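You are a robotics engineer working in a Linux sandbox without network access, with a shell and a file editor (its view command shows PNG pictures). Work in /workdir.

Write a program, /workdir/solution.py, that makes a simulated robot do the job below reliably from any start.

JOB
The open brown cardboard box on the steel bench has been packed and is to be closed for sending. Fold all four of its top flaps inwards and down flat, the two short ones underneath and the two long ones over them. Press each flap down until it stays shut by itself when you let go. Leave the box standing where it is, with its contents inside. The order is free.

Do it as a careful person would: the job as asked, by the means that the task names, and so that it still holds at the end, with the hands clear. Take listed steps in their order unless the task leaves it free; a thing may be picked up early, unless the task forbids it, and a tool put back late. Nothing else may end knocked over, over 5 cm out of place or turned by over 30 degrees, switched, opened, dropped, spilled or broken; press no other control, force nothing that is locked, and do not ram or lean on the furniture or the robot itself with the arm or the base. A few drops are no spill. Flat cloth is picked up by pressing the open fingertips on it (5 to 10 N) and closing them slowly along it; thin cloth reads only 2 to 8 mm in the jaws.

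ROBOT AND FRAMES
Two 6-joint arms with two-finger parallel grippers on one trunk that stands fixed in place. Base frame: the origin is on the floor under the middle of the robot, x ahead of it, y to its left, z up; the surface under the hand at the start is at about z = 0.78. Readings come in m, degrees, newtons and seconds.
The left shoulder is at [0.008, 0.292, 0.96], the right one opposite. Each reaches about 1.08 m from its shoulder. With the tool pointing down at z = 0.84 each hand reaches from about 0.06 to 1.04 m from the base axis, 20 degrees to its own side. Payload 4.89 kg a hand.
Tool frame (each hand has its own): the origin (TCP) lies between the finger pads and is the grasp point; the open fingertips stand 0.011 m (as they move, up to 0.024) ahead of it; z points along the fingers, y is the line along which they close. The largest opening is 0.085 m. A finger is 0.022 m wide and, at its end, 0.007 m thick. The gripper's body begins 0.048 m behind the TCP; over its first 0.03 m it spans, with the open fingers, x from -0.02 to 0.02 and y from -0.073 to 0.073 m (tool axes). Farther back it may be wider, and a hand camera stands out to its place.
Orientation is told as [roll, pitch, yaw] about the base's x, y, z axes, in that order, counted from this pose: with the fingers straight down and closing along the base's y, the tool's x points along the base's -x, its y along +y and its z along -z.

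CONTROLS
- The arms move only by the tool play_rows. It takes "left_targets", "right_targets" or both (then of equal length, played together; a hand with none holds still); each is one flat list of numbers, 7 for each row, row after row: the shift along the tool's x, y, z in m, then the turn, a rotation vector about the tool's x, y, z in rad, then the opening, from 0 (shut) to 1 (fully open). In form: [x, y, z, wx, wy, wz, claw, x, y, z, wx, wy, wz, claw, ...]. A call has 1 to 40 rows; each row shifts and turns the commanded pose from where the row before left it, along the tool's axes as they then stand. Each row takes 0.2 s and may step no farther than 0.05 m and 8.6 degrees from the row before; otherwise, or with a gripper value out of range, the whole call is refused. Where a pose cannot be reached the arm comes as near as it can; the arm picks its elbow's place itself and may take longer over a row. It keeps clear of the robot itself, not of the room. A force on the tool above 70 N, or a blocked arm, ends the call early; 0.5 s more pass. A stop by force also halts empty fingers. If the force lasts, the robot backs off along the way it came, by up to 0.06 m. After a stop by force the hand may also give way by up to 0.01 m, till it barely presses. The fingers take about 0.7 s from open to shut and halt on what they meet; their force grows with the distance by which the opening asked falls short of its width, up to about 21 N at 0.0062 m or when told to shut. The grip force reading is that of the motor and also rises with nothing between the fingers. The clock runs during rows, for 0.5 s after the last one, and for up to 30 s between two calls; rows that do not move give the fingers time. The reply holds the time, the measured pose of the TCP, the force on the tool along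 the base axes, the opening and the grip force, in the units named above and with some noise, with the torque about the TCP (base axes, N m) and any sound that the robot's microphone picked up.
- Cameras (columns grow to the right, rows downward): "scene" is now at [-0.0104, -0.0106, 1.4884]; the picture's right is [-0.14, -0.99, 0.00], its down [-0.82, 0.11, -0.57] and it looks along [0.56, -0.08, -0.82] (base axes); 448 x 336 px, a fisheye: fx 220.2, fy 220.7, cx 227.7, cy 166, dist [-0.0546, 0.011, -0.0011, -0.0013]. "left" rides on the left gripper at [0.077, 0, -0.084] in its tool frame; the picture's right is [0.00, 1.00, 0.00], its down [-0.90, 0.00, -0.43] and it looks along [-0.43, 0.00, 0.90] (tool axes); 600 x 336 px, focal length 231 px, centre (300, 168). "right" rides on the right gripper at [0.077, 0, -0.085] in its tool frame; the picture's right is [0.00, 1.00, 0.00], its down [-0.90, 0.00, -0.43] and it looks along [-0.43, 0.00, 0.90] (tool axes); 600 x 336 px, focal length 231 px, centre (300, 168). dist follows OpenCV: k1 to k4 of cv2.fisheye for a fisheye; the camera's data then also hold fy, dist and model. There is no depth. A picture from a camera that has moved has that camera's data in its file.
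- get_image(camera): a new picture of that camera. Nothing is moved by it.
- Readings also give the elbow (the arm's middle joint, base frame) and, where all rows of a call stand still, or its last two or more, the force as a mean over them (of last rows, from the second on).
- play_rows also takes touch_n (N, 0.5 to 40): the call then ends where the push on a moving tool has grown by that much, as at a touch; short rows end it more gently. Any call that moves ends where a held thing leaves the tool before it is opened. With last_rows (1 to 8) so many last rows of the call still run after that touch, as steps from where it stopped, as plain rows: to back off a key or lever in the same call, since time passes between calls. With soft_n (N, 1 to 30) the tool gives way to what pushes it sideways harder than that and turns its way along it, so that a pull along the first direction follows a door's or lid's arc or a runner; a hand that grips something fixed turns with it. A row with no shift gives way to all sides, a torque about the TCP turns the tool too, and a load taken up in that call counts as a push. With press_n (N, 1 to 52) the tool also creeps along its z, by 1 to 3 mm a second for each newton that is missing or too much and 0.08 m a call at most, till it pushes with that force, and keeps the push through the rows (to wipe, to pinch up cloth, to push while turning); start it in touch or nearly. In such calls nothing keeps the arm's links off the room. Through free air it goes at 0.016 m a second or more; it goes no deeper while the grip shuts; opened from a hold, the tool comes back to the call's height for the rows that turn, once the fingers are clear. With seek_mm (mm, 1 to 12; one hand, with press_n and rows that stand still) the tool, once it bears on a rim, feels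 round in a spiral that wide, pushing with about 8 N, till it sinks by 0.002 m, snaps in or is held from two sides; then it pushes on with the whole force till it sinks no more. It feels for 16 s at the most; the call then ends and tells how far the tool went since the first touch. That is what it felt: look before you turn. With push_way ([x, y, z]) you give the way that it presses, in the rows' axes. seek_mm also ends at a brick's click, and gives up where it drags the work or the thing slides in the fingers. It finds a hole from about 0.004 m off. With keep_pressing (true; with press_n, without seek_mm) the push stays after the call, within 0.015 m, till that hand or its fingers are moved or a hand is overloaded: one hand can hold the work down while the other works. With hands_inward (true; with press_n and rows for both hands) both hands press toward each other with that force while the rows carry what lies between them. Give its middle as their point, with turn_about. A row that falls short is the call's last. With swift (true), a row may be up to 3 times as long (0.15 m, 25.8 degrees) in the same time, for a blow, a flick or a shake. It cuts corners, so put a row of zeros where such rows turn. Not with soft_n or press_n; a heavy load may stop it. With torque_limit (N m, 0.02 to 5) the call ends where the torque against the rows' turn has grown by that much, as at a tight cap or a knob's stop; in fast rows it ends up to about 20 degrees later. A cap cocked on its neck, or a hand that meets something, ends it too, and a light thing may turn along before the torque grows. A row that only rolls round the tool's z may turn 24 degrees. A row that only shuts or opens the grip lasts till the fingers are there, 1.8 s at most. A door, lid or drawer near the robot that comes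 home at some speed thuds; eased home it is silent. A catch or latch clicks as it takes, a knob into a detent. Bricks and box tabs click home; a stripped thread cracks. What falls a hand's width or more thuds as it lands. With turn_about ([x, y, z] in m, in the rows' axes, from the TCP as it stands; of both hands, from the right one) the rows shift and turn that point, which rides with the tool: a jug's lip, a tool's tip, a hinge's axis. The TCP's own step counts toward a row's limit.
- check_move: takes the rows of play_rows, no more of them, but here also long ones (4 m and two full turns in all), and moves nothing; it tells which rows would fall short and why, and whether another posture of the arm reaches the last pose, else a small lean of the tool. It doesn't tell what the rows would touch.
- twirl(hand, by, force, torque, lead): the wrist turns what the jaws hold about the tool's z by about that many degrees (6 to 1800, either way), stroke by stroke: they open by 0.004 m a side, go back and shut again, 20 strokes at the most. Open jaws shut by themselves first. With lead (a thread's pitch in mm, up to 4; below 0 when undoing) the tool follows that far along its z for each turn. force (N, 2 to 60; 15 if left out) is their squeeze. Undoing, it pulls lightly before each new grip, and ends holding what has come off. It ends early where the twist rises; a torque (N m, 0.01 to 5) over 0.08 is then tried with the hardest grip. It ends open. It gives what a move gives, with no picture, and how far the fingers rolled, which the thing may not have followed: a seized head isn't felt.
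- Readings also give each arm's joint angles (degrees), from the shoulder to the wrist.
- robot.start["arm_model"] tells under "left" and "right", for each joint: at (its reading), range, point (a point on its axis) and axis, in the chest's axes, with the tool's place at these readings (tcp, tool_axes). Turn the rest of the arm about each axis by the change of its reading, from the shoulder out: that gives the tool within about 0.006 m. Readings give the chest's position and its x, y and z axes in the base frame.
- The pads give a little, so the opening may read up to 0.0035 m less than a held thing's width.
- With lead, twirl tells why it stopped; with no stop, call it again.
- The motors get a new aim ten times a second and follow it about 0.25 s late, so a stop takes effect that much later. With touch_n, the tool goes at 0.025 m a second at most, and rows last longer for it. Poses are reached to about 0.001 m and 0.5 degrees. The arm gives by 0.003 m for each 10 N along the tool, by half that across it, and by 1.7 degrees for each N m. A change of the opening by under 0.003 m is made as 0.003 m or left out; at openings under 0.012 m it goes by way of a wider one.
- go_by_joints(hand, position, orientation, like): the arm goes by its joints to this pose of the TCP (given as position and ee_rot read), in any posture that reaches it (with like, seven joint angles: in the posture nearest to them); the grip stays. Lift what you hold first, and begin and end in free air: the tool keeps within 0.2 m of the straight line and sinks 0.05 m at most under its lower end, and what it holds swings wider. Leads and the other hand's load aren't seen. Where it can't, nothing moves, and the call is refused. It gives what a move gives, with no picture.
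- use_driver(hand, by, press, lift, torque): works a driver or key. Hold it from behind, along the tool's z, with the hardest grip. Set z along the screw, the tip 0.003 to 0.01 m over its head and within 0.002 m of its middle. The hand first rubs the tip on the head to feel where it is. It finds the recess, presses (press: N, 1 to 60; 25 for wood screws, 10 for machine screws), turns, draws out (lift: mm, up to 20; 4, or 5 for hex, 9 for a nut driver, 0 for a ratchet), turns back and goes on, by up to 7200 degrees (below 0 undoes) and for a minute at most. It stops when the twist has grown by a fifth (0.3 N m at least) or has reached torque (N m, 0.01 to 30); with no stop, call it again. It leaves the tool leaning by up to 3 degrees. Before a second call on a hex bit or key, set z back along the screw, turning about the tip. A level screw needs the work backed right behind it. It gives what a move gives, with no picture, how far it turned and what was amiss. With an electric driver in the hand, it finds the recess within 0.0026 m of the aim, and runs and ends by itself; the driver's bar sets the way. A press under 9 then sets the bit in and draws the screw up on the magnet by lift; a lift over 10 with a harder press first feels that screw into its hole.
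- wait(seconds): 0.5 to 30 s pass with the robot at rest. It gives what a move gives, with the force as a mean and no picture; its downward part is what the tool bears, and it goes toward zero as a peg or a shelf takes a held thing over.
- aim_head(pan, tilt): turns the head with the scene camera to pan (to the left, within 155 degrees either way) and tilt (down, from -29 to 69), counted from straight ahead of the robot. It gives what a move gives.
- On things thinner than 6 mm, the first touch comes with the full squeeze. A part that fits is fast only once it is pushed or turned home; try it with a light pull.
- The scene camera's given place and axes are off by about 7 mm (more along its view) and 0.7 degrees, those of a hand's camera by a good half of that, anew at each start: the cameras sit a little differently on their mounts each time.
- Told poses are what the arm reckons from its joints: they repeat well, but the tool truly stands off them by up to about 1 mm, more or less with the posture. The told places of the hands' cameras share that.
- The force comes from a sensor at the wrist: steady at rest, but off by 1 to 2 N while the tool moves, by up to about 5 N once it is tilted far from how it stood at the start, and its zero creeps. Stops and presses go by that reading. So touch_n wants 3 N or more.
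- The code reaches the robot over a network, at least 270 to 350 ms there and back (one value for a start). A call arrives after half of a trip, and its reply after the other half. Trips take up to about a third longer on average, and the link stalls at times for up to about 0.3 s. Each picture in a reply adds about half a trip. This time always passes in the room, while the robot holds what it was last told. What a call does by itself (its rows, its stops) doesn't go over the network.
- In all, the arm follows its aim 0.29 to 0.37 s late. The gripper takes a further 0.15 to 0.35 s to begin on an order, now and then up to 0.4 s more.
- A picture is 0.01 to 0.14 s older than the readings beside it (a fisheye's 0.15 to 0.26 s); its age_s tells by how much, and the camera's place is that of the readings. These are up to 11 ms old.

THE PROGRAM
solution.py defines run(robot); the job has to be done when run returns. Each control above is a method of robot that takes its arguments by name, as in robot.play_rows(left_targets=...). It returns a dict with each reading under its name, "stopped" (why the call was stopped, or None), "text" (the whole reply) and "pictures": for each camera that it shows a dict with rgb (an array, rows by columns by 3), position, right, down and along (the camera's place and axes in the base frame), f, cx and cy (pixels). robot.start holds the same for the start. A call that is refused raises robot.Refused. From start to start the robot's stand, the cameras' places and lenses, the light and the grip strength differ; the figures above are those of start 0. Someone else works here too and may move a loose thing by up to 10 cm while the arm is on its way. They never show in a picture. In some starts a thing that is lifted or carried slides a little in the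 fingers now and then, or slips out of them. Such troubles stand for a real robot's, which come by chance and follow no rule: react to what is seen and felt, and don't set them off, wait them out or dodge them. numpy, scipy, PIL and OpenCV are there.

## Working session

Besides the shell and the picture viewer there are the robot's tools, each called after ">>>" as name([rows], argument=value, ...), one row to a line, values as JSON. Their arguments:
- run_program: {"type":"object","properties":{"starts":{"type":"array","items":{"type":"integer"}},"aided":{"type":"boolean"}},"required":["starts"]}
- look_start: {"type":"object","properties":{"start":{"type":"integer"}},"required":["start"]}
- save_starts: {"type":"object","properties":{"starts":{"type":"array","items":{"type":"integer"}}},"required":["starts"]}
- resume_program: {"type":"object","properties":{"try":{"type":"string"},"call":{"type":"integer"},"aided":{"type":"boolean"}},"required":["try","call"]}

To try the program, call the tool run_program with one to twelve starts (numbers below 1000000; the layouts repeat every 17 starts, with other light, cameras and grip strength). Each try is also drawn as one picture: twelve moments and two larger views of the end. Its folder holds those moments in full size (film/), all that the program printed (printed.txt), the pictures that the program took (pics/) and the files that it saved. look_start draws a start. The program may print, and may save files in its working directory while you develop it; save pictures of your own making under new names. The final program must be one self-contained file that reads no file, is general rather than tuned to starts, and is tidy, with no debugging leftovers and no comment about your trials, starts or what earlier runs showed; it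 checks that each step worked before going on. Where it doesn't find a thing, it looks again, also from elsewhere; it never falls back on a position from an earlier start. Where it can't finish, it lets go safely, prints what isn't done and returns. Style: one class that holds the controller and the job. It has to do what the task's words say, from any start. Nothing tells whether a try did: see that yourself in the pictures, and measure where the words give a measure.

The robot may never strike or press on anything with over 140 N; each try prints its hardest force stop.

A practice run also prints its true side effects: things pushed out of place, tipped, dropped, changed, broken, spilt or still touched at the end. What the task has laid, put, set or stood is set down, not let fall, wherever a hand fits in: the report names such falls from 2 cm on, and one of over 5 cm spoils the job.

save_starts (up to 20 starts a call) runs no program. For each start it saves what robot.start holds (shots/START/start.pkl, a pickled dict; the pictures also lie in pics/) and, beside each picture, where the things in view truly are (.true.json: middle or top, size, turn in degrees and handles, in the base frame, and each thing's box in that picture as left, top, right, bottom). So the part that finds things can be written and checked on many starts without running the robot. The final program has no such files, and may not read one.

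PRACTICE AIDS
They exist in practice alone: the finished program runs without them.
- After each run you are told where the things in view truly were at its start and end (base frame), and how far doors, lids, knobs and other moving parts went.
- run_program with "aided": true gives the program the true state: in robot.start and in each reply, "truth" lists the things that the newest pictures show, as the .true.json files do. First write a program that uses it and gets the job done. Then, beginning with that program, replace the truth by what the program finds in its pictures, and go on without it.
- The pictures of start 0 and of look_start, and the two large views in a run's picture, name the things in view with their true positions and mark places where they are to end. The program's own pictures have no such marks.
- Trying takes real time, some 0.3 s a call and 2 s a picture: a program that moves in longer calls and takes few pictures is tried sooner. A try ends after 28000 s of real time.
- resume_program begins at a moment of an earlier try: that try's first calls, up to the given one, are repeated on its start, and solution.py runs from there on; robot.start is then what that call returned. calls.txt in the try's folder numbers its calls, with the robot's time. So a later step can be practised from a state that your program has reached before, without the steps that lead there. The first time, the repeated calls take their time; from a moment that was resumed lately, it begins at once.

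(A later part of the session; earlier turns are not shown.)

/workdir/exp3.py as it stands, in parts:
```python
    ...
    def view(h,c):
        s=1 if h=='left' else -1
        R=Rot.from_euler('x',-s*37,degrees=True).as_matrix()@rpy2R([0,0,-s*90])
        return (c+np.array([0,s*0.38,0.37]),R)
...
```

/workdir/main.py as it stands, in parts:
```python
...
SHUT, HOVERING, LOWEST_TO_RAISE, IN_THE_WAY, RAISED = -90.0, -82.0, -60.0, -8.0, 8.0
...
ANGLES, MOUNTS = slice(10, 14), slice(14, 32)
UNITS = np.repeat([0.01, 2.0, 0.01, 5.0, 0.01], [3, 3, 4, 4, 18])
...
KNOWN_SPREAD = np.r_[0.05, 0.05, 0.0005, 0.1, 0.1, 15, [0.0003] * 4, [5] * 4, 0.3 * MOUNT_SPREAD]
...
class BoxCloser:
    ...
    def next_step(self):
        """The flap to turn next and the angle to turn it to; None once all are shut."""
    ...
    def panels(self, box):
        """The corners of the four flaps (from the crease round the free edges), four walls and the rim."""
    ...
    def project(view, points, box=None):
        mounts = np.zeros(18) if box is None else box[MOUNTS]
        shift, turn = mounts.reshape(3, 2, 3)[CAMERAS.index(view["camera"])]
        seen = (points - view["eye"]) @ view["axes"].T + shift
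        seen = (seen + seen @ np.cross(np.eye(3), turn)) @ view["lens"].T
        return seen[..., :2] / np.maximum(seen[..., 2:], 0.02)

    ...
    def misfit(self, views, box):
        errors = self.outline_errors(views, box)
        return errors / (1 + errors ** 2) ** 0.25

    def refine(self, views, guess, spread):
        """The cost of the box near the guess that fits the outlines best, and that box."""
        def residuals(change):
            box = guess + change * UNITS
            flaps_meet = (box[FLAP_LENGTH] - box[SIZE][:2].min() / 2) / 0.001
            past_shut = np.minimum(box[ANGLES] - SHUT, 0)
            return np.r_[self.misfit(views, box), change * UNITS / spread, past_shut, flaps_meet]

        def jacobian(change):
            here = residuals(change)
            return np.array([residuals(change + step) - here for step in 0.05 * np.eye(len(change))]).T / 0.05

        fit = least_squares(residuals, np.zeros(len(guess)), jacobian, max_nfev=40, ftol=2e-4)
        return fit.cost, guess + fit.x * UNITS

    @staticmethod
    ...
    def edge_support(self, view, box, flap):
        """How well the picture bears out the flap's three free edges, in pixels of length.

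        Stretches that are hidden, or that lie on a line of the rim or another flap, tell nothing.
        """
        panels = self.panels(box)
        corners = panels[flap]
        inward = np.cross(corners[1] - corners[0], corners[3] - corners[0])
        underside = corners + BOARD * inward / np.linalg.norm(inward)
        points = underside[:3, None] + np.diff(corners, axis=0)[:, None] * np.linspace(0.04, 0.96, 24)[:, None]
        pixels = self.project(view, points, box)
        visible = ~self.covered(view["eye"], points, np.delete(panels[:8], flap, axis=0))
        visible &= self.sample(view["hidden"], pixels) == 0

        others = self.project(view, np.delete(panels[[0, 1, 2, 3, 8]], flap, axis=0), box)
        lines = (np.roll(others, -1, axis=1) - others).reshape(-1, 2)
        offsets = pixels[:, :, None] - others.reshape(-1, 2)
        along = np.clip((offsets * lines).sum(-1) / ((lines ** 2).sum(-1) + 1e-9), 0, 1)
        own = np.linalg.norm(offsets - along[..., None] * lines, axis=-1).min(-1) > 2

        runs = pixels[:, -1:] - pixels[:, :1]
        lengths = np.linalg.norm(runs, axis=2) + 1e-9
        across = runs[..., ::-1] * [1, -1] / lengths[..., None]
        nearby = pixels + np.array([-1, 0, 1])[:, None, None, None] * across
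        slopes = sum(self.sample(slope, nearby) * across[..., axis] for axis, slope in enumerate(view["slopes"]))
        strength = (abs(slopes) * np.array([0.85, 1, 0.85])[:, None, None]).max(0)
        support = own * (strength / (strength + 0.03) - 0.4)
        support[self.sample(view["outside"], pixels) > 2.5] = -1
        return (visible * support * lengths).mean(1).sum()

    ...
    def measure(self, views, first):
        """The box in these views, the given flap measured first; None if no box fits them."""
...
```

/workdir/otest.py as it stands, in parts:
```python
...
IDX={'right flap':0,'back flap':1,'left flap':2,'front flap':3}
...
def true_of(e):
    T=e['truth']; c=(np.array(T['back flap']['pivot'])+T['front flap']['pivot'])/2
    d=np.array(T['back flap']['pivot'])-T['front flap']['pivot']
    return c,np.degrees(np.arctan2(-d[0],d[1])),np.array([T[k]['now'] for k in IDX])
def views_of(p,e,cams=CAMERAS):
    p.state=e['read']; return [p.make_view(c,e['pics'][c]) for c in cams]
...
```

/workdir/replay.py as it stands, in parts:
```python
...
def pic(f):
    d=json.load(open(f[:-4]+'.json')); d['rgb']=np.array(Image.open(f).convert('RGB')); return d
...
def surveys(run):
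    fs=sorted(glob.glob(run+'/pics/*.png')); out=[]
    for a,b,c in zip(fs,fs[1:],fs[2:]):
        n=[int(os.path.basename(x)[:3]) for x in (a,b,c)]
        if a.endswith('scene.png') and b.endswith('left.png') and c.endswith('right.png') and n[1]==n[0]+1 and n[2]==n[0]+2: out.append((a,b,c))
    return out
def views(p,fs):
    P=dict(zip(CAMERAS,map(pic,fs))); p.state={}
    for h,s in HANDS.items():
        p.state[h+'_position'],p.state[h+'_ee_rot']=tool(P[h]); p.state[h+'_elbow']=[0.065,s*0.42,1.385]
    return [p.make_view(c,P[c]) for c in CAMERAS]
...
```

>>> run_program(starts=[30001,30002,30003,30004,30005,30006,30007,30008,30009,30010,30011,30012])

```text
start 30001: the program ran to its end; ended at 246 s after 112 calls; force stops 0; side effects: none; picture: runs/015_start30001/film.png
truly, at the start (base frame, m): cardboard box left flap middle [0.229, -0.001, 1.099], turned to 7.1 degrees (shut -90.0, open 60.0); cardboard box right flap middle [0.618, 0.001, 1.107], turned to 5.5 degrees (shut -90.0, open 60.0); cardboard box back flap middle [0.424, 0.143, 1.108], turned to 5.3 degrees (shut -90.0, open 60.0); cardboard box front flap middle [0.425, -0.143, 1.108], turned to 5.0 degrees (shut -90.0, open 60.0); cardboard box middle [0.428, 0.0, 0.921], turned 0.0 degrees
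truly, at the end (base frame, m): cardboard box left flap middle [0.308, 0.0, 1.033], turned to -90.0 degrees (shut -90.0, open 60.0); cardboard box back flap middle [0.426, 0.069, 1.04], turned to -90.0 degrees (shut -90.0, open 60.0); cardboard box front flap middle [0.426, -0.069, 1.04], turned to -90.0 degrees (shut -90.0, open 60.0)
truly, parts that move: cardboard box left flap turns from -90 (shut) to 60 (open) degrees: 7.1 at the start, -90 to 7.1 on the way, -90 at the end; cardboard box right flap turns from -90 (shut) to 60 (open) degrees: 5.5 at the start, -90 to 5.5 on the way, -90 at the end; cardboard box back flap turns from -90 (shut) to 60 (open) degrees: 5.3 at the start, -90 to 5.4 on the way, -90 at the end; cardboard box front flap turns from -90 (shut) to 60 (open) degrees: 5 at the start, -90 to 5.2 on the way, -90 at the end
Stopped: a flap isn't in place after 4 tries. Not done: 0 short and 1 long flaps aren't known to be shut.

start 30002: the program ran to its end; ended at 151 s after 67 calls; force stops 0; side effects: none; picture: runs/015_start30002/film.png
truly, at the start (base frame, m): cardboard box left flap middle [0.279, -0.001, 1.099], turned to 7.1 degrees (shut -90.0, open 60.0); cardboard box right flap middle [0.668, 0.001, 1.107], turned to 5.5 degrees (shut -90.0, open 60.0); cardboard box back flap middle [0.474, 0.143, 1.108], turned to 5.3 degrees (shut -90.0, open 60.0); cardboard box front flap middle [0.475, -0.143, 1.108], turned to 5.0 degrees (shut -90.0, open 60.0)
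truly, at the end (base frame, m): cardboard box left flap middle [0.357, 0.0, 1.033], turned to -90.0 degrees (shut -90.0, open 60.0); cardboard box back flap middle [0.476, 0.069, 1.04], turned to -90.0 degrees (shut -90.0, open 60.0); cardboard box front flap middle [0.476, -0.069, 1.04], turned to -90.0 degrees (shut -90.0, open 60.0)
truly, parts that move: cardboard box left flap turns from -90 (shut) to 60 (open) degrees: 7.1 at the start, -90 to 7.1 on the way, -90 at the end; cardboard box right flap turns from -90 (shut) to 60 (open) degrees: 5.5 at the start, -90 to 5.5 on the way, -90 at the end; cardboard box back flap turns from -90 (shut) to 60 (open) degrees: 5.3 at the start, -90 to 5.4 on the way, -90 at the end; cardboard box front flap turns from -90 (shut) to 60 (open) degrees: 5 at the start, -90 to 5.2 on the way, -90 at the end
The box is closed: all four flaps lie flat, the short ones underneath.

start 30003: the program ran to its end; ended at 154 s after 67 calls; force stops 0; side effects: none; picture: runs/015_start30003/film.png
truly, at the start (base frame, m): cardboard box left flap middle [0.279, -0.001, 1.099], turned to 7.1 degrees (shut -90.0, open 60.0); cardboard box right flap middle [0.668, 0.001, 1.107], turned to 5.5 degrees (shut -90.0, open 60.0); cardboard box back flap middle [0.474, 0.144, 1.108], turned to 5.3 degrees (shut -90.0, open 60.0); cardboard box front flap middle [0.475, -0.143, 1.108], turned to 5.0 degrees (shut -90.0, open 60.0); cardboard box middle [0.478, 0.0, 0.921], turned 0.0 degrees
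truly, at the end (base frame, m): cardboard box left flap middle [0.357, 0.0, 1.033], turned to -90.0 degrees (shut -90.0, open 60.0); cardboard box back flap middle [0.476, 0.069, 1.04], turned to -90.0 degrees (shut -90.0, open 60.0); cardboard box front flap middle [0.476, -0.069, 1.04], turned to -90.0 degrees (shut -90.0, open 60.0)
truly, parts that move: cardboard box left flap turns from -90 (shut) to 60 (open) degrees: 7.1 at the start, -90 to 7.1 on the way, -90 at the end; cardboard box right flap turns from -90 (shut) to 60 (open) degrees: 5.5 at the start, -90 to 5.5 on the way, -90 at the end; cardboard box back flap turns from -90 (shut) to 60 (open) degrees: 5.3 at the start, -90 to 5.5 on the way, -90 at the end; cardboard box front flap turns from -90 (shut) to 60 (open) degrees: 5 at the start, -90 to 5.1 on the way, -90 at the end
The box is closed: all four flaps lie flat, the short ones underneath.

start 30004: the program ran to its end; ended at 155 s after 67 calls; force stops 0; side effects: none; picture: runs/015_start30004/film.png
truly, at the start (base frame, m): cardboard box left flap middle [0.279, -0.001, 1.099], turned to 7.1 degrees (shut -90.0, open 60.0); cardboard box right flap middle [0.668, 0.001, 1.107], turned to 5.5 degrees (shut -90.0, open 60.0); cardboard box back flap middle [0.474, 0.143, 1.108], turned to 5.3 degrees (shut -90.0, open 60.0); cardboard box front flap middle [0.475, -0.143, 1.108], turned to 5.0 degrees (shut -90.0, open 60.0); cardboard box middle [0.478, 0.0, 0.921], turned 0.0 degrees
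truly, at the end (base frame, m): cardboard box left flap middle [0.358, 0.0, 1.033], turned to -90.0 degrees (shut -90.0, open 60.0); cardboard box back flap middle [0.476, 0.069, 1.04], turned to -90.0 degrees (shut -90.0, open 60.0); cardboard box front flap middle [0.476, -0.069, 1.04], turned to -90.0 degrees (shut -90.0, open 60.0)
truly, parts that move: cardboard box left flap turns from -90 (shut) to 60 (open) degrees: 7.1 at the start, -90 to 7.1 on the way, -90 at the end; cardboard box right flap turns from -90 (shut) to 60 (open) degrees: 5.5 at the start, -90 to 5.5 on the way, -90 at the end; cardboard box back flap turns from -90 (shut) to 60 (open) degrees: 5.3 at the start, -90 to 5.4 on the way, -90 at the end; cardboard box front flap turns from -90 (shut) to 60 (open) degrees: 5 at the start, -90 to 5.2 on the way, -90 at the end
The box is closed: all four flaps lie flat, the short ones underneath.

start 30005: the program ran to its end; ended at 158 s after 67 calls; force stops 0; side effects: none; picture: runs/015_start30005/film.png
truly, at the start (base frame, m): cardboard box left flap middle [0.279, 0.049, 1.099], turned to 7.1 degrees (shut -90.0, open 60.0); cardboard box right flap middle [0.668, 0.051, 1.107], turned to 5.5 degrees (shut -90.0, open 60.0); cardboard box back flap middle [0.474, 0.193, 1.108], turned to 5.3 degrees (shut -90.0, open 60.0); cardboard box front flap middle [0.475, -0.093, 1.108], turned to 5.0 degrees (shut -90.0, open 60.0); cardboard box middle [0.478, 0.05, 0.921], turned 0.0 degrees
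truly, at the end (base frame, m): cardboard box left flap middle [0.358, 0.05, 1.033], turned to -90.0 degrees (shut -90.0, open 60.0); cardboard box back flap middle [0.476, 0.119, 1.04], turned to -90.0 degrees (shut -90.0, open 60.0); cardboard box front flap middle [0.476, -0.019, 1.04], turned to -90.0 degrees (shut -90.0, open 60.0)
truly, parts that move: cardboard box left flap turns from -90 (shut) to 60 (open) degrees: 7.1 at the start, -90 to 7.1 on the way, -90 at the end; cardboard box right flap turns from -90 (shut) to 60 (open) degrees: 5.5 at the start, -90 to 5.5 on the way, -90 at the end; cardboard box back flap turns from -90 (shut) to 60 (open) degrees: 5.3 at the start, -90 to 5.4 on the way, -90 at the end; cardboard box front flap turns from -90 (shut) to 60 (open) degrees: 5 at the start, -90 to 5.2 on the way, -90 at the end
The box is closed: all four flaps lie flat, the short ones underneath.

start 30006: the program ran to its end; ended at 148 s after 67 calls; force stops 0; side effects: none; picture: runs/015_start30006/film.png
truly, at the start (base frame, m): cardboard box left flap middle [0.229, -0.001, 1.099], turned to 7.1 degrees (shut -90.0, open 60.0); cardboard box right flap middle [0.618, 0.001, 1.107], turned to 5.5 degrees (shut -90.0, open 60.0); cardboard box back flap middle [0.424, 0.144, 1.108], turned to 5.3 degrees (shut -90.0, open 60.0); cardboard box front flap middle [0.425, -0.143, 1.108], turned to 5.0 degrees (shut -90.0, open 60.0); cardboard box middle [0.428, 0.0, 0.921], turned 0.0 degrees
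truly, at the end (base frame, m): cardboard box left flap middle [0.308, 0.0, 1.033], turned to -90.0 degrees (shut -90.0, open 60.0); cardboard box back flap middle [0.426, 0.069, 1.04], turned to -90.0 degrees (shut -90.0, open 60.0); cardboard box front flap middle [0.426, -0.069, 1.04], turned to -90.0 degrees (shut -90.0, open 60.0)
truly, parts that move: cardboard box left flap turns from -90 (shut) to 60 (open) degrees: 7.1 at the start, -90 to 7.1 on the way, -90 at the end; cardboard box right flap turns from -90 (shut) to 60 (open) degrees: 5.5 at the start, -90 to 5.5 on the way, -90 at the end; cardboard box back flap turns from -90 (shut) to 60 (open) degrees: 5.3 at the start, -90 to 5.4 on the way, -90 at the end; cardboard box front flap turns from -90 (shut) to 60 (open) degrees: 5 at the start, -90 to 5.2 on the way, -90 at the end
The box is closed: all four flaps lie flat, the short ones underneath.

start 30007: the program ran to its end; ended at 160 s after 67 calls; force stops 0; side effects: none; picture: runs/015_start30007/film.png
truly, at the start (base frame, m): cardboard box left flap middle [0.279, -0.001, 1.099], turned to 7.1 degrees (shut -90.0, open 60.0); cardboard box right flap middle [0.668, 0.001, 1.107], turned to 5.5 degrees (shut -90.0, open 60.0); cardboard box back flap middle [0.474, 0.143, 1.108], turned to 5.3 degrees (shut -90.0, open 60.0); cardboard box front flap middle [0.475, -0.143, 1.108], turned to 5.0 degrees (shut -90.0, open 60.0)
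truly, at the end (base frame, m): cardboard box left flap middle [0.358, 0.0, 1.033], turned to -90.0 degrees (shut -90.0, open 60.0); cardboard box back flap middle [0.476, 0.069, 1.04], turned to -90.0 degrees (shut -90.0, open 60.0); cardboard box front flap middle [0.476, -0.069, 1.04], turned to -90.0 degrees (shut -90.0, open 60.0)
truly, parts that move: cardboard box left flap turns from -90 (shut) to 60 (open) degrees: 7.1 at the start, -90 to 7.1 on the way, -90 at the end; cardboard box right flap turns from -90 (shut) to 60 (open) degrees: 5.5 at the start, -90 to 5.5 on the way, -90 at the end; cardboard box back flap turns from -90 (shut) to 60 (open) degrees: 5.3 at the start, -90 to 5.4 on the way, -90 at the end; cardboard box front flap turns from -90 (shut) to 60 (open) degrees: 5 at the start, -90 to 5.2 on the way, -90 at the end
The box is closed: all four flaps lie flat, the short ones underneath.

start 30008: the program ran to its end; ended at 151 s after 67 calls; force stops 0; side effects: none; picture: runs/015_start30008/film.png
truly, at the start (base frame, m): cardboard box left flap middle [0.279, 0.049, 1.099], turned to 7.1 degrees (shut -90.0, open 60.0); cardboard box right flap middle [0.668, 0.051, 1.107], turned to 5.5 degrees (shut -90.0, open 60.0); cardboard box back flap middle [0.474, 0.193, 1.108], turned to 5.3 degrees (shut -90.0, open 60.0); cardboard box front flap middle [0.475, -0.093, 1.108], turned to 5.0 degrees (shut -90.0, open 60.0)
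truly, at the end (base frame, m): cardboard box left flap middle [0.358, 0.05, 1.033], turned to -90.0 degrees (shut -90.0, open 60.0); cardboard box back flap middle [0.476, 0.119, 1.04], turned to -90.0 degrees (shut -90.0, open 60.0); cardboard box front flap middle [0.476, -0.019, 1.04], turned to -90.0 degrees (shut -90.0, open 60.0)
truly, parts that move: cardboard box left flap turns from -90 (shut) to 60 (open) degrees: 7.1 at the start, -90 to 7.1 on the way, -90 at the end; cardboard box right flap turns from -90 (shut) to 60 (open) degrees: 5.5 at the start, -90 to 5.5 on the way, -90 at the end; cardboard box back flap turns from -90 (shut) to 60 (open) degrees: 5.3 at the start, -90 to 5.4 on the way, -90 at the end; cardboard box front flap turns from -90 (shut) to 60 (open) degrees: 5 at the start, -90 to 5.2 on the way, -90 at the end
The box is closed: all four flaps lie flat, the short ones underneath.

start 30009: the program ran to its end; ended at 156 s after 67 calls; force stops 0; side effects: none; picture: runs/015_start30009/film.png
truly, at the start (base frame, m): cardboard box left flap middle [0.229, -0.001, 1.099], turned to 7.1 degrees (shut -90.0, open 60.0); cardboard box right flap middle [0.618, 0.001, 1.107], turned to 5.5 degrees (shut -90.0, open 60.0); cardboard box back flap middle [0.424, 0.143, 1.108], turned to 5.3 degrees (shut -90.0, open 60.0); cardboard box front flap middle [0.425, -0.143, 1.108], turned to 5.0 degrees (shut -90.0, open 60.0); cardboard box middle [0.428, 0.0, 0.921], turned 0.0 degrees
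truly, at the end (base frame, m): cardboard box left flap middle [0.307, 0.0, 1.033], turned to -90.0 degrees (shut -90.0, open 60.0); cardboard box back flap middle [0.426, 0.069, 1.04], turned to -90.0 degrees (shut -90.0, open 60.0); cardboard box front flap middle [0.426, -0.069, 1.04], turned to -90.0 degrees (shut -90.0, open 60.0)
truly, parts that move: cardboard box left flap turns from -90 (shut) to 60 (open) degrees: 7.1 at the start, -90 to 7.1 on the way, -90 at the end; cardboard box right flap turns from -90 (shut) to 60 (open) degrees: 5.5 at the start, -90 to 5.5 on the way, -90 at the end; cardboard box back flap turns from -90 (shut) to 60 (open) degrees: 5.3 at the start, -90 to 5.4 on the way, -90 at the end; cardboard box front flap turns from -90 (shut) to 60 (open) degrees: 5 at the start, -90 to 5.2 on the way, -90 at the end
The box is closed: all four flaps lie flat, the short ones underneath.

start 30010: the program ran to its end; ended at 150 s after 67 calls; force stops 0; side effects: none; picture: runs/015_start30010/film.png
truly, at the start (base frame, m): cardboard box left flap middle [0.279, -0.001, 1.099], turned to 7.1 degrees (shut -90.0, open 60.0); cardboard box right flap middle [0.668, 0.001, 1.107], turned to 5.5 degrees (shut -90.0, open 60.0); cardboard box back flap middle [0.474, 0.144, 1.108], turned to 5.3 degrees (shut -90.0, open 60.0); cardboard box front flap middle [0.475, -0.143, 1.108], turned to 5.0 degrees (shut -90.0, open 60.0); cardboard box middle [0.478, 0.0, 0.921], turned 0.0 degrees
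truly, at the end (base frame, m): cardboard box left flap middle [0.357, 0.0, 1.033], turned to -90.0 degrees (shut -90.0, open 60.0); cardboard box back flap middle [0.476, 0.069, 1.04], turned to -90.0 degrees (shut -90.0, open 60.0); cardboard box front flap middle [0.476, -0.069, 1.04], turned to -90.0 degrees (shut -90.0, open 60.0)
truly, parts that move: cardboard box left flap turns from -90 (shut) to 60 (open) degrees: 7.1 at the start, -90 to 7.1 on the way, -90 at the end; cardboard box right flap turns from -90 (shut) to 60 (open) degrees: 5.5 at the start, -90 to 5.5 on the way, -90 at the end; cardboard box back flap turns from -90 (shut) to 60 (open) degrees: 5.3 at the start, -90 to 5.4 on the way, -90 at the end; cardboard box front flap turns from -90 (shut) to 60 (open) degrees: 5 at the start, -90 to 5.2 on the way, -90 at the end
The box is closed: all four flaps lie flat, the short ones underneath.

start 30011: the program ran to its end; ended at 156 s after 67 calls; force stops 0; side effects: none; picture: runs/015_start30011/film.png
truly, at the start (base frame, m): cardboard box left flap middle [0.279, 0.049, 1.099], turned to 7.1 degrees (shut -90.0, open 60.0); cardboard box right flap middle [0.668, 0.051, 1.107], turned to 5.5 degrees (shut -90.0, open 60.0); cardboard box back flap middle [0.474, 0.193, 1.108], turned to 5.3 degrees (shut -90.0, open 60.0); cardboard box front flap middle [0.475, -0.093, 1.108], turned to 5.0 degrees (shut -90.0, open 60.0)
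truly, at the end (base frame, m): cardboard box left flap middle [0.358, 0.05, 1.033], turned to -90.0 degrees (shut -90.0, open 60.0); cardboard box back flap middle [0.476, 0.119, 1.04], turned to -90.0 degrees (shut -90.0, open 60.0); cardboard box front flap middle [0.476, -0.019, 1.04], turned to -90.0 degrees (shut -90.0, open 60.0)
truly, parts that move: cardboard box left flap turns from -90 (shut) to 60 (open) degrees: 7.1 at the start, -90 to 7.1 on the way, -90 at the end; cardboard box right flap turns from -90 (shut) to 60 (open) degrees: 5.5 at the start, -90 to 5.5 on the way, -90 at the end; cardboard box back flap turns from -90 (shut) to 60 (open) degrees: 5.3 at the start, -90 to 5.4 on the way, -90 at the end; cardboard box front flap turns from -90 (shut) to 60 (open) degrees: 5 at the start, -90 to 5.2 on the way, -90 at the end
The box is closed: all four flaps lie flat, the short ones underneath.

start 30012: the program ran to its end; ended at 156 s after 67 calls; force stops 0; side effects: none; picture: runs/015_start30012/film.png
truly, at the start (base frame, m): cardboard box left flap middle [0.229, -0.001, 1.099], turned to 7.1 degrees (shut -90.0, open 60.0); cardboard box right flap middle [0.618, 0.001, 1.107], turned to 5.5 degrees (shut -90.0, open 60.0); cardboard box back flap middle [0.424, 0.143, 1.108], turned to 5.3 degrees (shut -90.0, open 60.0); cardboard box front flap middle [0.425, -0.143, 1.108], turned to 5.0 degrees (shut -90.0, open 60.0); cardboard box middle [0.428, 0.0, 0.921], turned 0.0 degrees
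truly, at the end (base frame, m): cardboard box left flap middle [0.308, 0.0, 1.033], turned to -90.0 degrees (shut -90.0, open 60.0); cardboard box back flap middle [0.426, 0.069, 1.04], turned to -90.0 degrees (shut -90.0, open 60.0); cardboard box front flap middle [0.426, -0.069, 1.04], turned to -90.0 degrees (shut -90.0, open 60.0)
truly, parts that move: cardboard box left flap turns from -90 (shut) to 60 (open) degrees: 7.1 at the start, -90 to 7.1 on the way, -90 at the end; cardboard box right flap turns from -90 (shut) to 60 (open) degrees: 5.5 at the start, -90 to 5.5 on the way, -90 at the end; cardboard box back flap turns from -90 (shut) to 60 (open) degrees: 5.3 at the start, -90 to 5.4 on the way, -90 at the end; cardboard box front flap turns from -90 (shut) to 60 (open) degrees: 5 at the start, -90 to 5.2 on the way, -90 at the end
The box is closed: all four flaps lie flat, the short ones underneath.
```

```bash
cd /workdir && export OMP_NUM_THREADS=1 OPENBLAS_NUM_THREADS=1; python3 replay.py runs/015_start30001 v; cat > dbg.py <<'E'
import sys
from replay import *
run=sys.argv[1]; upto=int(sys.argv[2])
p=BoxCloser(Fake)
for i,fs in enumerate(surveys(run)):
    first=0
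    if p.box is not None:
        first=p.next_step()[0]; p.tries[first]+=1; p.pressed[first]=True; p.box[10+first]=-90
    V=views(p,fs)
    if i==upto: break
    p.box=p.measure(V,first)
box=p.refine(V,p.box,KNOWN_SPREAD)[1]; print(box[:14]); box[10:14]=-90
for flap in (1,3):
    for a in (-90,-88,-86,-84,-82,-80):
        t=box.copy(); t[10+flap]=a
        print(flap,a,[round(p.edge_support(v,t,flap),1) for v in V],[round(0.2*(p.misfit([v],t)**2).sum(),1) for v in V])
tiles=[]
for v,f in zip(V,fs):
    d=pic(f); rgb=d['rgb']
    if v['camera']=='scene':
        lens=np.array([[d['f'],0,d['cx']],[0,d['fy'],d['cy']],[0,0,1]])
        m=cv2.fisheye.initUndistortRectifyMap(lens,np.array(d['dist']),np.eye(3),v['lens'],(640,480),cv2.CV_32FC1); rgb=cv2.remap(rgb,*m,cv2.INTER_LINEAR)
    C=p.project(v,p.panels(box)[[1,3]],box); c=C.reshape(-1,2).mean(0); x0,y0=int(c[0]-125),int(max(c[1]-80,0)); K=4
    im=cv2.resize(rgb[y0:y0+160,x0:x0+250],None,fx=K,fy=K,interpolation=cv2.INTER_CUBIC).copy()
    for q,col in zip(C,((255,0,0),(0,0,255))):
        for a,b in zip(q,np.roll(q,-1,0)):
            for s in np.linspace(0,1,12): cv2.circle(im,tuple(int(round(z)) for z in ((a+s*(b-a))-[x0,y0]+0.5)*K),1,col,-1)
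    tiles.append(im)
tiles.append(np.zeros_like(tiles[0]))
Image.fromarray(np.vstack([np.hstack(tiles[:2]),np.hstack(tiles[2:])])).save('dbg.png')
E
python3 dbg.py runs/015_start30001 4
```

```text
0 0 [0.428 0.008 1.04 ] [ 0.402 -1.179  0.286] [0.376 0.273 0.238 0.136] [7.1 8.1 7.7 7.7] 0.003
1 2 [0.428 0.009 1.041] [ 0.476 -1.255  0.329] [0.376 0.273 0.238 0.136] [  7.    7.8 -90.    7.5] 0.014
2 0 [0.429 0.009 1.043] [ 0.508 -1.268  0.185] [0.377 0.273 0.238 0.137] [-90.    7.3 -90.    7.1] 0.008
3 1 [0.429 0.009 1.043] [ 0.32  -1.31   0.286] [0.377 0.273 0.238 0.137] [-90.1 -90.1 -90.1   7.4] 0.003
4 3 [0.429 0.009 1.043] [ 0.422 -1.323  0.277] [0.377 0.274 0.238 0.137] [-90.  -90.1 -90.1 -86.2] 0.004
5 3 [0.429 0.009 1.043] [ 0.581 -1.268  0.3  ] [0.376 0.275 0.238 0.137] [-90.1 -90.1 -90.  -86.2] 0.003
6 3 [0.43  0.009 1.043] [ 0.576 -1.259  0.236] [0.376 0.275 0.238 0.137] [-90.1 -90.  -90.  -86.2] 0.003
7 3 [0.43  0.01  1.043] [ 0.594 -1.32   0.418] [0.376 0.275 0.238 0.137] [-90.1 -90.  -90.1 -86.2] 0.003
runs/015_start30001 8 z [1.04  1.041 1.043 1.043 1.043 1.043 1.043 1.043] last [-90.1 -90.  -90.1 -86.2] outl 0.014
[  0.429   0.008   1.043   0.373  -1.321   0.251   0.377   0.274   0.238   0.137 -90.194 -90.639 -90.467 -90.859]
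1 -90 [np.float64(0.0), np.float64(0.0), np.float64(0.0)] [np.float64(12.0), np.float64(16.8), np.float64(10.5)]
1 -88 [np.float64(0.0), np.float64(0.0), np.float64(0.0)] [np.float64(13.2), np.float64(16.8), np.float64(10.7)]
1 -86 [np.float64(6.3), np.float64(0.0), np.float64(0.0)] [np.float64(15.0), np.float64(17.1), np.float64(11.0)]
1 -84 [np.float64(8.1), np.float64(-0.4), np.float64(-17.3)] [np.float64(16.9), np.float64(17.7), np.float64(11.8)]
1 -82 [np.float64(-4.0), np.float64(-31.5), np.float64(-32.7)] [np.float64(18.8), np.float64(18.7), np.float64(13.4)]
1 -80 [np.float64(-13.4), np.float64(-31.0), np.float64(-32.2)] [np.float64(20.7), np.float64(20.2), np.float64(15.4)]
3 -90 [np.float64(0.0), np.float64(0.0), np.float64(0.0)] [np.float64(12.0), np.float64(16.8), np.float64(10.5)]
3 -88 [np.float64(0.0), np.float64(0.0), np.float64(0.0)] [np.float64(12.8), np.float64(17.1), np.float64(10.5)]
3 -86 [np.float64(6.4), np.float64(0.0), np.float64(0.0)] [np.float64(14.6), np.float64(17.5), np.float64(10.6)]
3 -84 [np.float64(8.2), np.float64(-7.1), np.float64(-13.0)] [np.float64(16.5), np.float64(18.1), np.float64(11.4)]
3 -82 [np.float64(-0.7), np.float64(-32.3), np.float64(-32.6)] [np.float64(18.4), np.float64(19.4), np.float64(13.1)]
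3 -80 [np.float64(-17.3), np.float64(-30.0), np.float64(-34.1)] [np.float64(20.3), np.float64(21.7), np.float64(14.9)]
```

View /workdir/dbg.png

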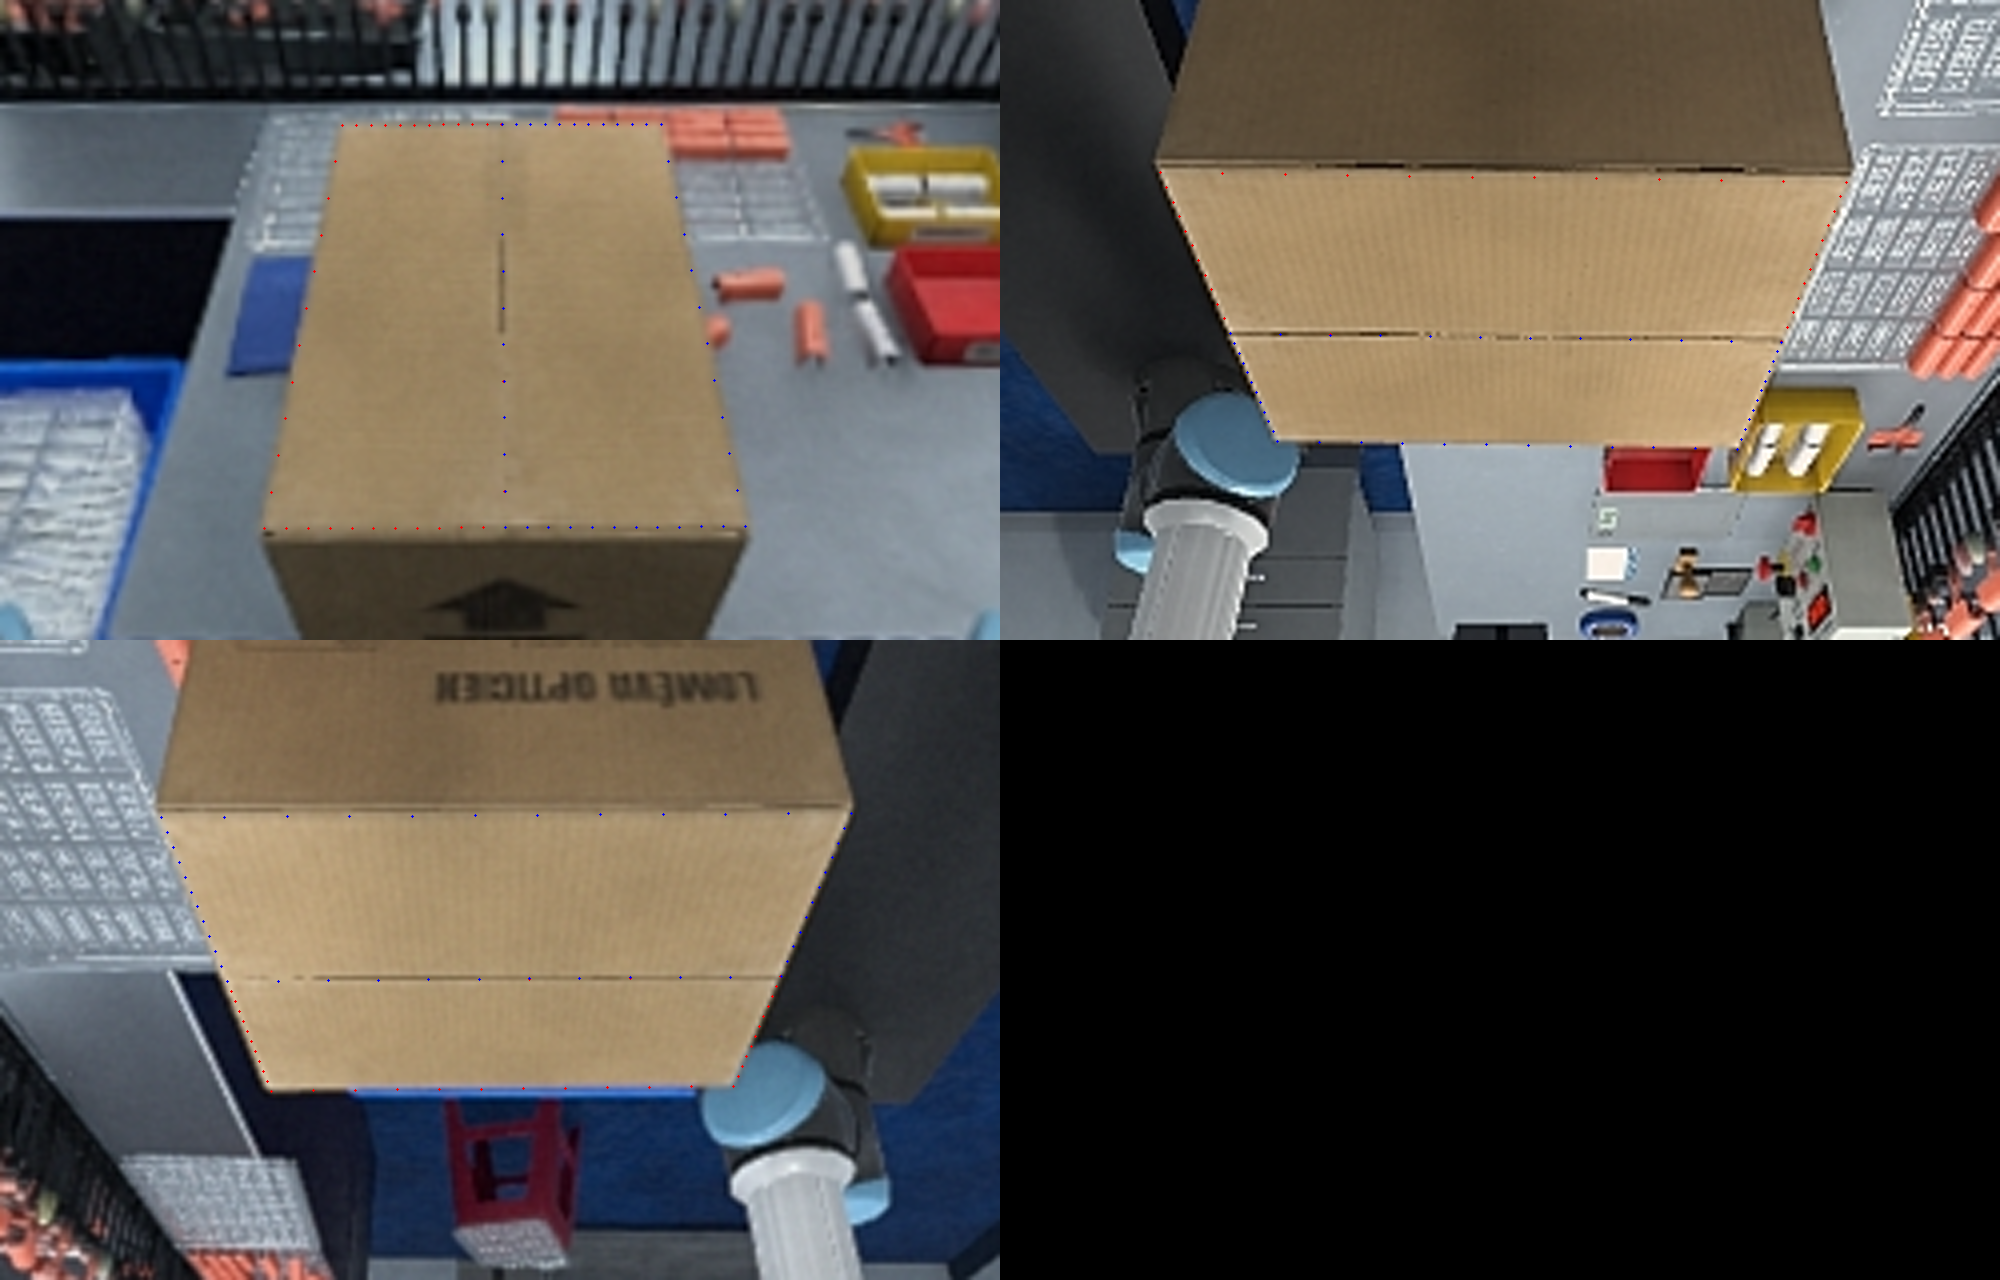

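```bash
cd /workdir && export OMP_NUM_THREADS=1 OPENBLAS_NUM_THREADS=1; cat > cache_long.py <<'E'
# caches (views, box before the edge scan, true long-flap angle) for every look at a nearly shut long flap
import sys,pickle
from replay import *
import otest
out=[]
def slim(V): return [{k:(np.asarray(v,np.float32) if k in('slopes','outside') else v) for k,v in view.items()} for view in V]
class P(BoxCloser):
    truth=None; tag=None
    def flap_angle(s,views,box,flap,expected):
        if flap in(1,3) and s.truth[flap]<-78: out.append((s.tag,flap,s.truth[flap],slim(views),box.copy()))
        return super().flap_angle(views,box,flap,expected)
if sys.argv[1]=='a':
  for run in sorted(glob.glob('runs/00[89]_*')+glob.glob('runs/014_*')[:0]+glob.glob('runs/014_start2011')+glob.glob('runs/015_start3000[1-6]')):
    p=P(Fake); p.truth=np.array([5.,5,7,5])
    for i,fs in enumerate(surveys(run)):
        first=0
        if p.box is not None:
            st=p.next_step()
            if st is None: break
            first=st[0]; p.tries[first]+=1; p.pressed[first]=True; p.box[10+first]=-90; p.truth[first]=-90
        p.tag=f'{run[5:]}:{i}'; p.box=p.measure(views(p,fs),first)
else:
  for f in sorted(glob.glob('runs/007*/log.pkl')+glob.glob('runs/006*/log.pkl')):
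    log=pickle.load(open(f,'rb')); p=P(Fake)
    for i,e in enumerate(log):
        kind=e['tag'].split()[-1]; k=otest.IDX.get(' '.join(e['tag'].split()[:2]),0)
        if kind in('above','beside'): continue
        if kind in('part','done'): p.box[10+k]=-90; p.pressed[k]=True
        p.truth=otest.true_of(e)[2]; p.tag=f'{f[5:16]}:{i}'
        p.box=p.measure(otest.views_of(p,e),k)
pickle.dump(out,open(f'/tmp/long_{sys.argv[1]}.pkl','wb'))
print(len(out))
E
(python3 cache_long.py a & python3 cache_long.py b; wait); ls -la /tmp/long_*
```

```text
56
60
-rw-r--r-- 1 agent agent 446486606 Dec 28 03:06 /tmp/long_a.pkl
-rw-r--r-- 1 agent agent 490590204 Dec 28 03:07 /tmp/long_b.pkl
```

```bash
cd /workdir && export OMP_NUM_THREADS=1 OPENBLAS_NUM_THREADS=1; cat > margin.py <<'E'
import pickle,sys,numpy as np,types
np.set_printoptions(precision=1,suppress=True,linewidth=200)
src=open('main.py').read()
class Fake: start=None
D=pickle.load(open('/tmp/long_a.pkl','rb'))+pickle.load(open('/tmp/long_b.pkl','rb'))
for name,own,clip in (('now',2,False),('clip',2,True),('2.5',2.5,True),('3',3,True),('3 noclip',3,False)):
    m=types.ModuleType('m'); exec(src.replace('axis=-1).min(-1) > 2\n',f'axis=-1).min(-1) > {own}\n'),m.__dict__)
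    p=m.BoxCloser(Fake); shut=[];raised=[]
    for tag,flap,true,V,box in D:
        box=box.copy()
        if clip: box[10:14]=np.maximum(box[10:14],-90)
        sc=[]
        for a in range(-90,-75,2):
            t=box.copy(); t[10+flap]=a
            sc.append(sum(p.edge_support(v,t,flap) for v in V)-0.2*(p.misfit(V,t)**2).sum()+15*(a==-90))
        mg=max(sc[:2])-max(sc[2:])
        (shut if true<-89.5 else raised).append((round(mg,1),true))
    print(name,'| shut n',len(shut),'lowest margins',np.sort([x[0] for x in shut])[:7],'| raised',sorted((t,float(g)) for g,t in raised))
E
python3 margin.py
```

```text
now | shut n 110 lowest margins [-9.9 -2.6 -2.3 -2.2 -1.9  1.1  7.2] | raised [(np.float64(-83.6), -41.1), (np.float64(-83.4), -1.4), (np.float64(-83.2), -54.0), (np.float64(-82.5), -61.4), (np.float64(-82.1), -74.7), (np.float64(-81.0), -77.7)]
clip | shut n 110 lowest margins [ 5.2  9.2 10.3 11.1 11.1 11.2 11.4] | raised [(np.float64(-83.6), -43.6), (np.float64(-83.4), -46.7), (np.float64(-83.2), -54.0), (np.float64(-82.5), -61.4), (np.float64(-82.1), -74.7), (np.float64(-81.0), -77.7)]
2.5 | shut n 110 lowest margins [13.5 15.1 15.7 15.7 15.7 15.8 16. ] | raised [(np.float64(-83.6), -50.2), (np.float64(-83.4), -53.3), (np.float64(-83.2), -55.3), (np.float64(-82.5), -67.8), (np.float64(-82.1), -74.9), (np.float64(-81.0), -81.5)]
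3 | shut n 110 lowest margins [15.4 16.  16.  16.1 16.2 16.4 16.7] | raised [(np.float64(-83.6), -47.2), (np.float64(-83.4), -45.6), (np.float64(-83.2), -50.4), (np.float64(-82.5), -64.5), (np.float64(-82.1), -69.6), (np.float64(-81.0), -76.1)]
3 noclip | shut n 110 lowest margins [ 6.4 15.4 16.  16.  16.1 16.2 16.4] | raised [(np.float64(-83.6), -39.0), (np.float64(-83.4), -36.3), (np.float64(-83.2), -39.0), (np.float64(-82.5), -64.5), (np.float64(-82.1), -69.6), (np.float64(-81.0), -76.1)]
```

```bash
cd /workdir && export OMP_NUM_THREADS=1 OPENBLAS_NUM_THREADS=1; python3 - <<'E'
s=open('main.py').read()
assert s.count('axis=-1).min(-1) > 2\n')==1
s=s.replace('axis=-1).min(-1) > 2\n','axis=-1).min(-1) > 3\n')
old='''        return fit.cost, guess + fit.x * UNITS
'''
assert s.count(old)==1
s=s.replace(old,'''        box = guess + fit.x * UNITS
        box[ANGLES] = np.maximum(box[ANGLES], SHUT)
        return fit.cost, box
''')
open('main.py','w').write(s)
E
rm /tmp/long_*.pkl; (python3 otest.py 'runs/00[567]*/log.pkl' > o1.txt 2>&1 & (python3 replay.py 'runs/01[45]_*' > r2.txt 2>&1); wait); cat o1.txt r2.txt
```

```text
007_start12 4 right flap part true [-82.   5.   7.   1.] err [-4.  2.  1.  2.]
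007_start12 8 left flap part true [-90.   5. -85.   1.] err [ 0.  2. -5.  2.]
007_start13 4 right flap part true [-81.   5.   7.   1.] err [-5.  3.  1.  2.]
119 looks; outlier share max 0.020 centre err min/max [-0.003 -0.002 -0.001] [0.011 0.011 0.008]
still check max by flap [np.float64(0.0023), np.float64(0.0029), np.float64(0.0042), np.float64(0.0027)] min area 5827
runs/014_start2001 5 z [1.042 1.043 1.044 1.044 1.045] last [-90. -90. -90. -90.] outl 0.009
runs/014_start2002 5 z [1.044 1.045 1.047 1.046 1.046] last [-90. -90. -90. -90.] outl 0.015
runs/014_start2003 5 z [1.037 1.038 1.04  1.04  1.04 ] last [-90. -90. -90. -90.] outl 0.012
runs/014_start2004 5 z [1.043 1.044 1.045 1.045 1.045] last [-90. -90. -90. -90.] outl 0.012
runs/014_start2005 5 z [1.047 1.048 1.049 1.049 1.05 ] last [-90. -90. -90. -90.] outl 0.010
runs/014_start2006 5 z [1.036 1.037 1.038 1.038 1.038] last [-90. -90. -90. -90.] outl 0.012
runs/014_start2007 5 z [1.042 1.042 1.044 1.044 1.044] last [-90. -90. -90. -90.] outl 0.010
runs/014_start2008 5 z [1.041 1.042 1.043 1.043 1.043] last [-90. -90. -90. -90.] outl 0.012
runs/014_start2009 5 z [1.042 1.043 1.044 1.045 1.045] last [-90. -90. -90. -90.] outl 0.011
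runs/014_start2010 5 z [1.041 1.042 1.043 1.043 1.043] last [-90. -90. -90. -90.] outl 0.013
runs/014_start2011 5 z [1.041 1.042 1.043 1.043 1.044] last [-90. -90. -90. -90.] outl 0.012
runs/014_start2012 5 z [1.037 1.038 1.04  1.041 1.041] last [-90. -90. -90. -90.] outl 0.014
runs/015_start30001 5 z [1.04  1.041 1.043 1.043 1.043] last [-90. -90. -90. -90.] outl 0.014
runs/015_start30002 5 z [1.042 1.043 1.044 1.044 1.044] last [-90. -90. -90. -90.] outl 0.014
runs/015_start30003 5 z [1.042 1.043 1.044 1.045 1.045] last [-90. -90. -90. -90.] outl 0.013
runs/015_start30004 5 z [1.043 1.043 1.045 1.044 1.045] last [-90. -90. -90. -90.] outl 0.008
runs/015_start30005 5 z [1.044 1.045 1.046 1.046 1.046] last [-90. -90. -90. -90.] outl 0.010
runs/015_start30006 5 z [1.038 1.039 1.04  1.04  1.04 ] last [-90. -90. -90. -90.] outl 0.013
runs/015_start30007 5 z [1.044 1.045 1.046 1.046 1.047] last [-90. -90. -90. -90.] outl 0.011
runs/015_start30008 5 z [1.042 1.043 1.044 1.045 1.045] last [-90. -90. -90. -90.] outl 0.010
runs/015_start30009 5 z [1.046 1.047 1.047 1.047 1.047] last [-90. -90. -90. -90.] outl 0.004
runs/015_start30010 5 z [1.042 1.043 1.044 1.044 1.044] last [-90. -90. -90. -90.] outl 0.011
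runs/015_start30011 5 z [1.044 1.045 1.046 1.046 1.046] last [-90. -88. -90. -90.] outl 0.011
runs/015_start30012 5 z [1.044 1.045 1.046 1.046 1.046] last [-90. -90. -90. -90.] outl 0.011
```

```bash
cd /workdir && cp main.py solution.py && md5sum solution.py
```

```text
8d032732e3204ce0ff9597c6774171f3  solution.py
```

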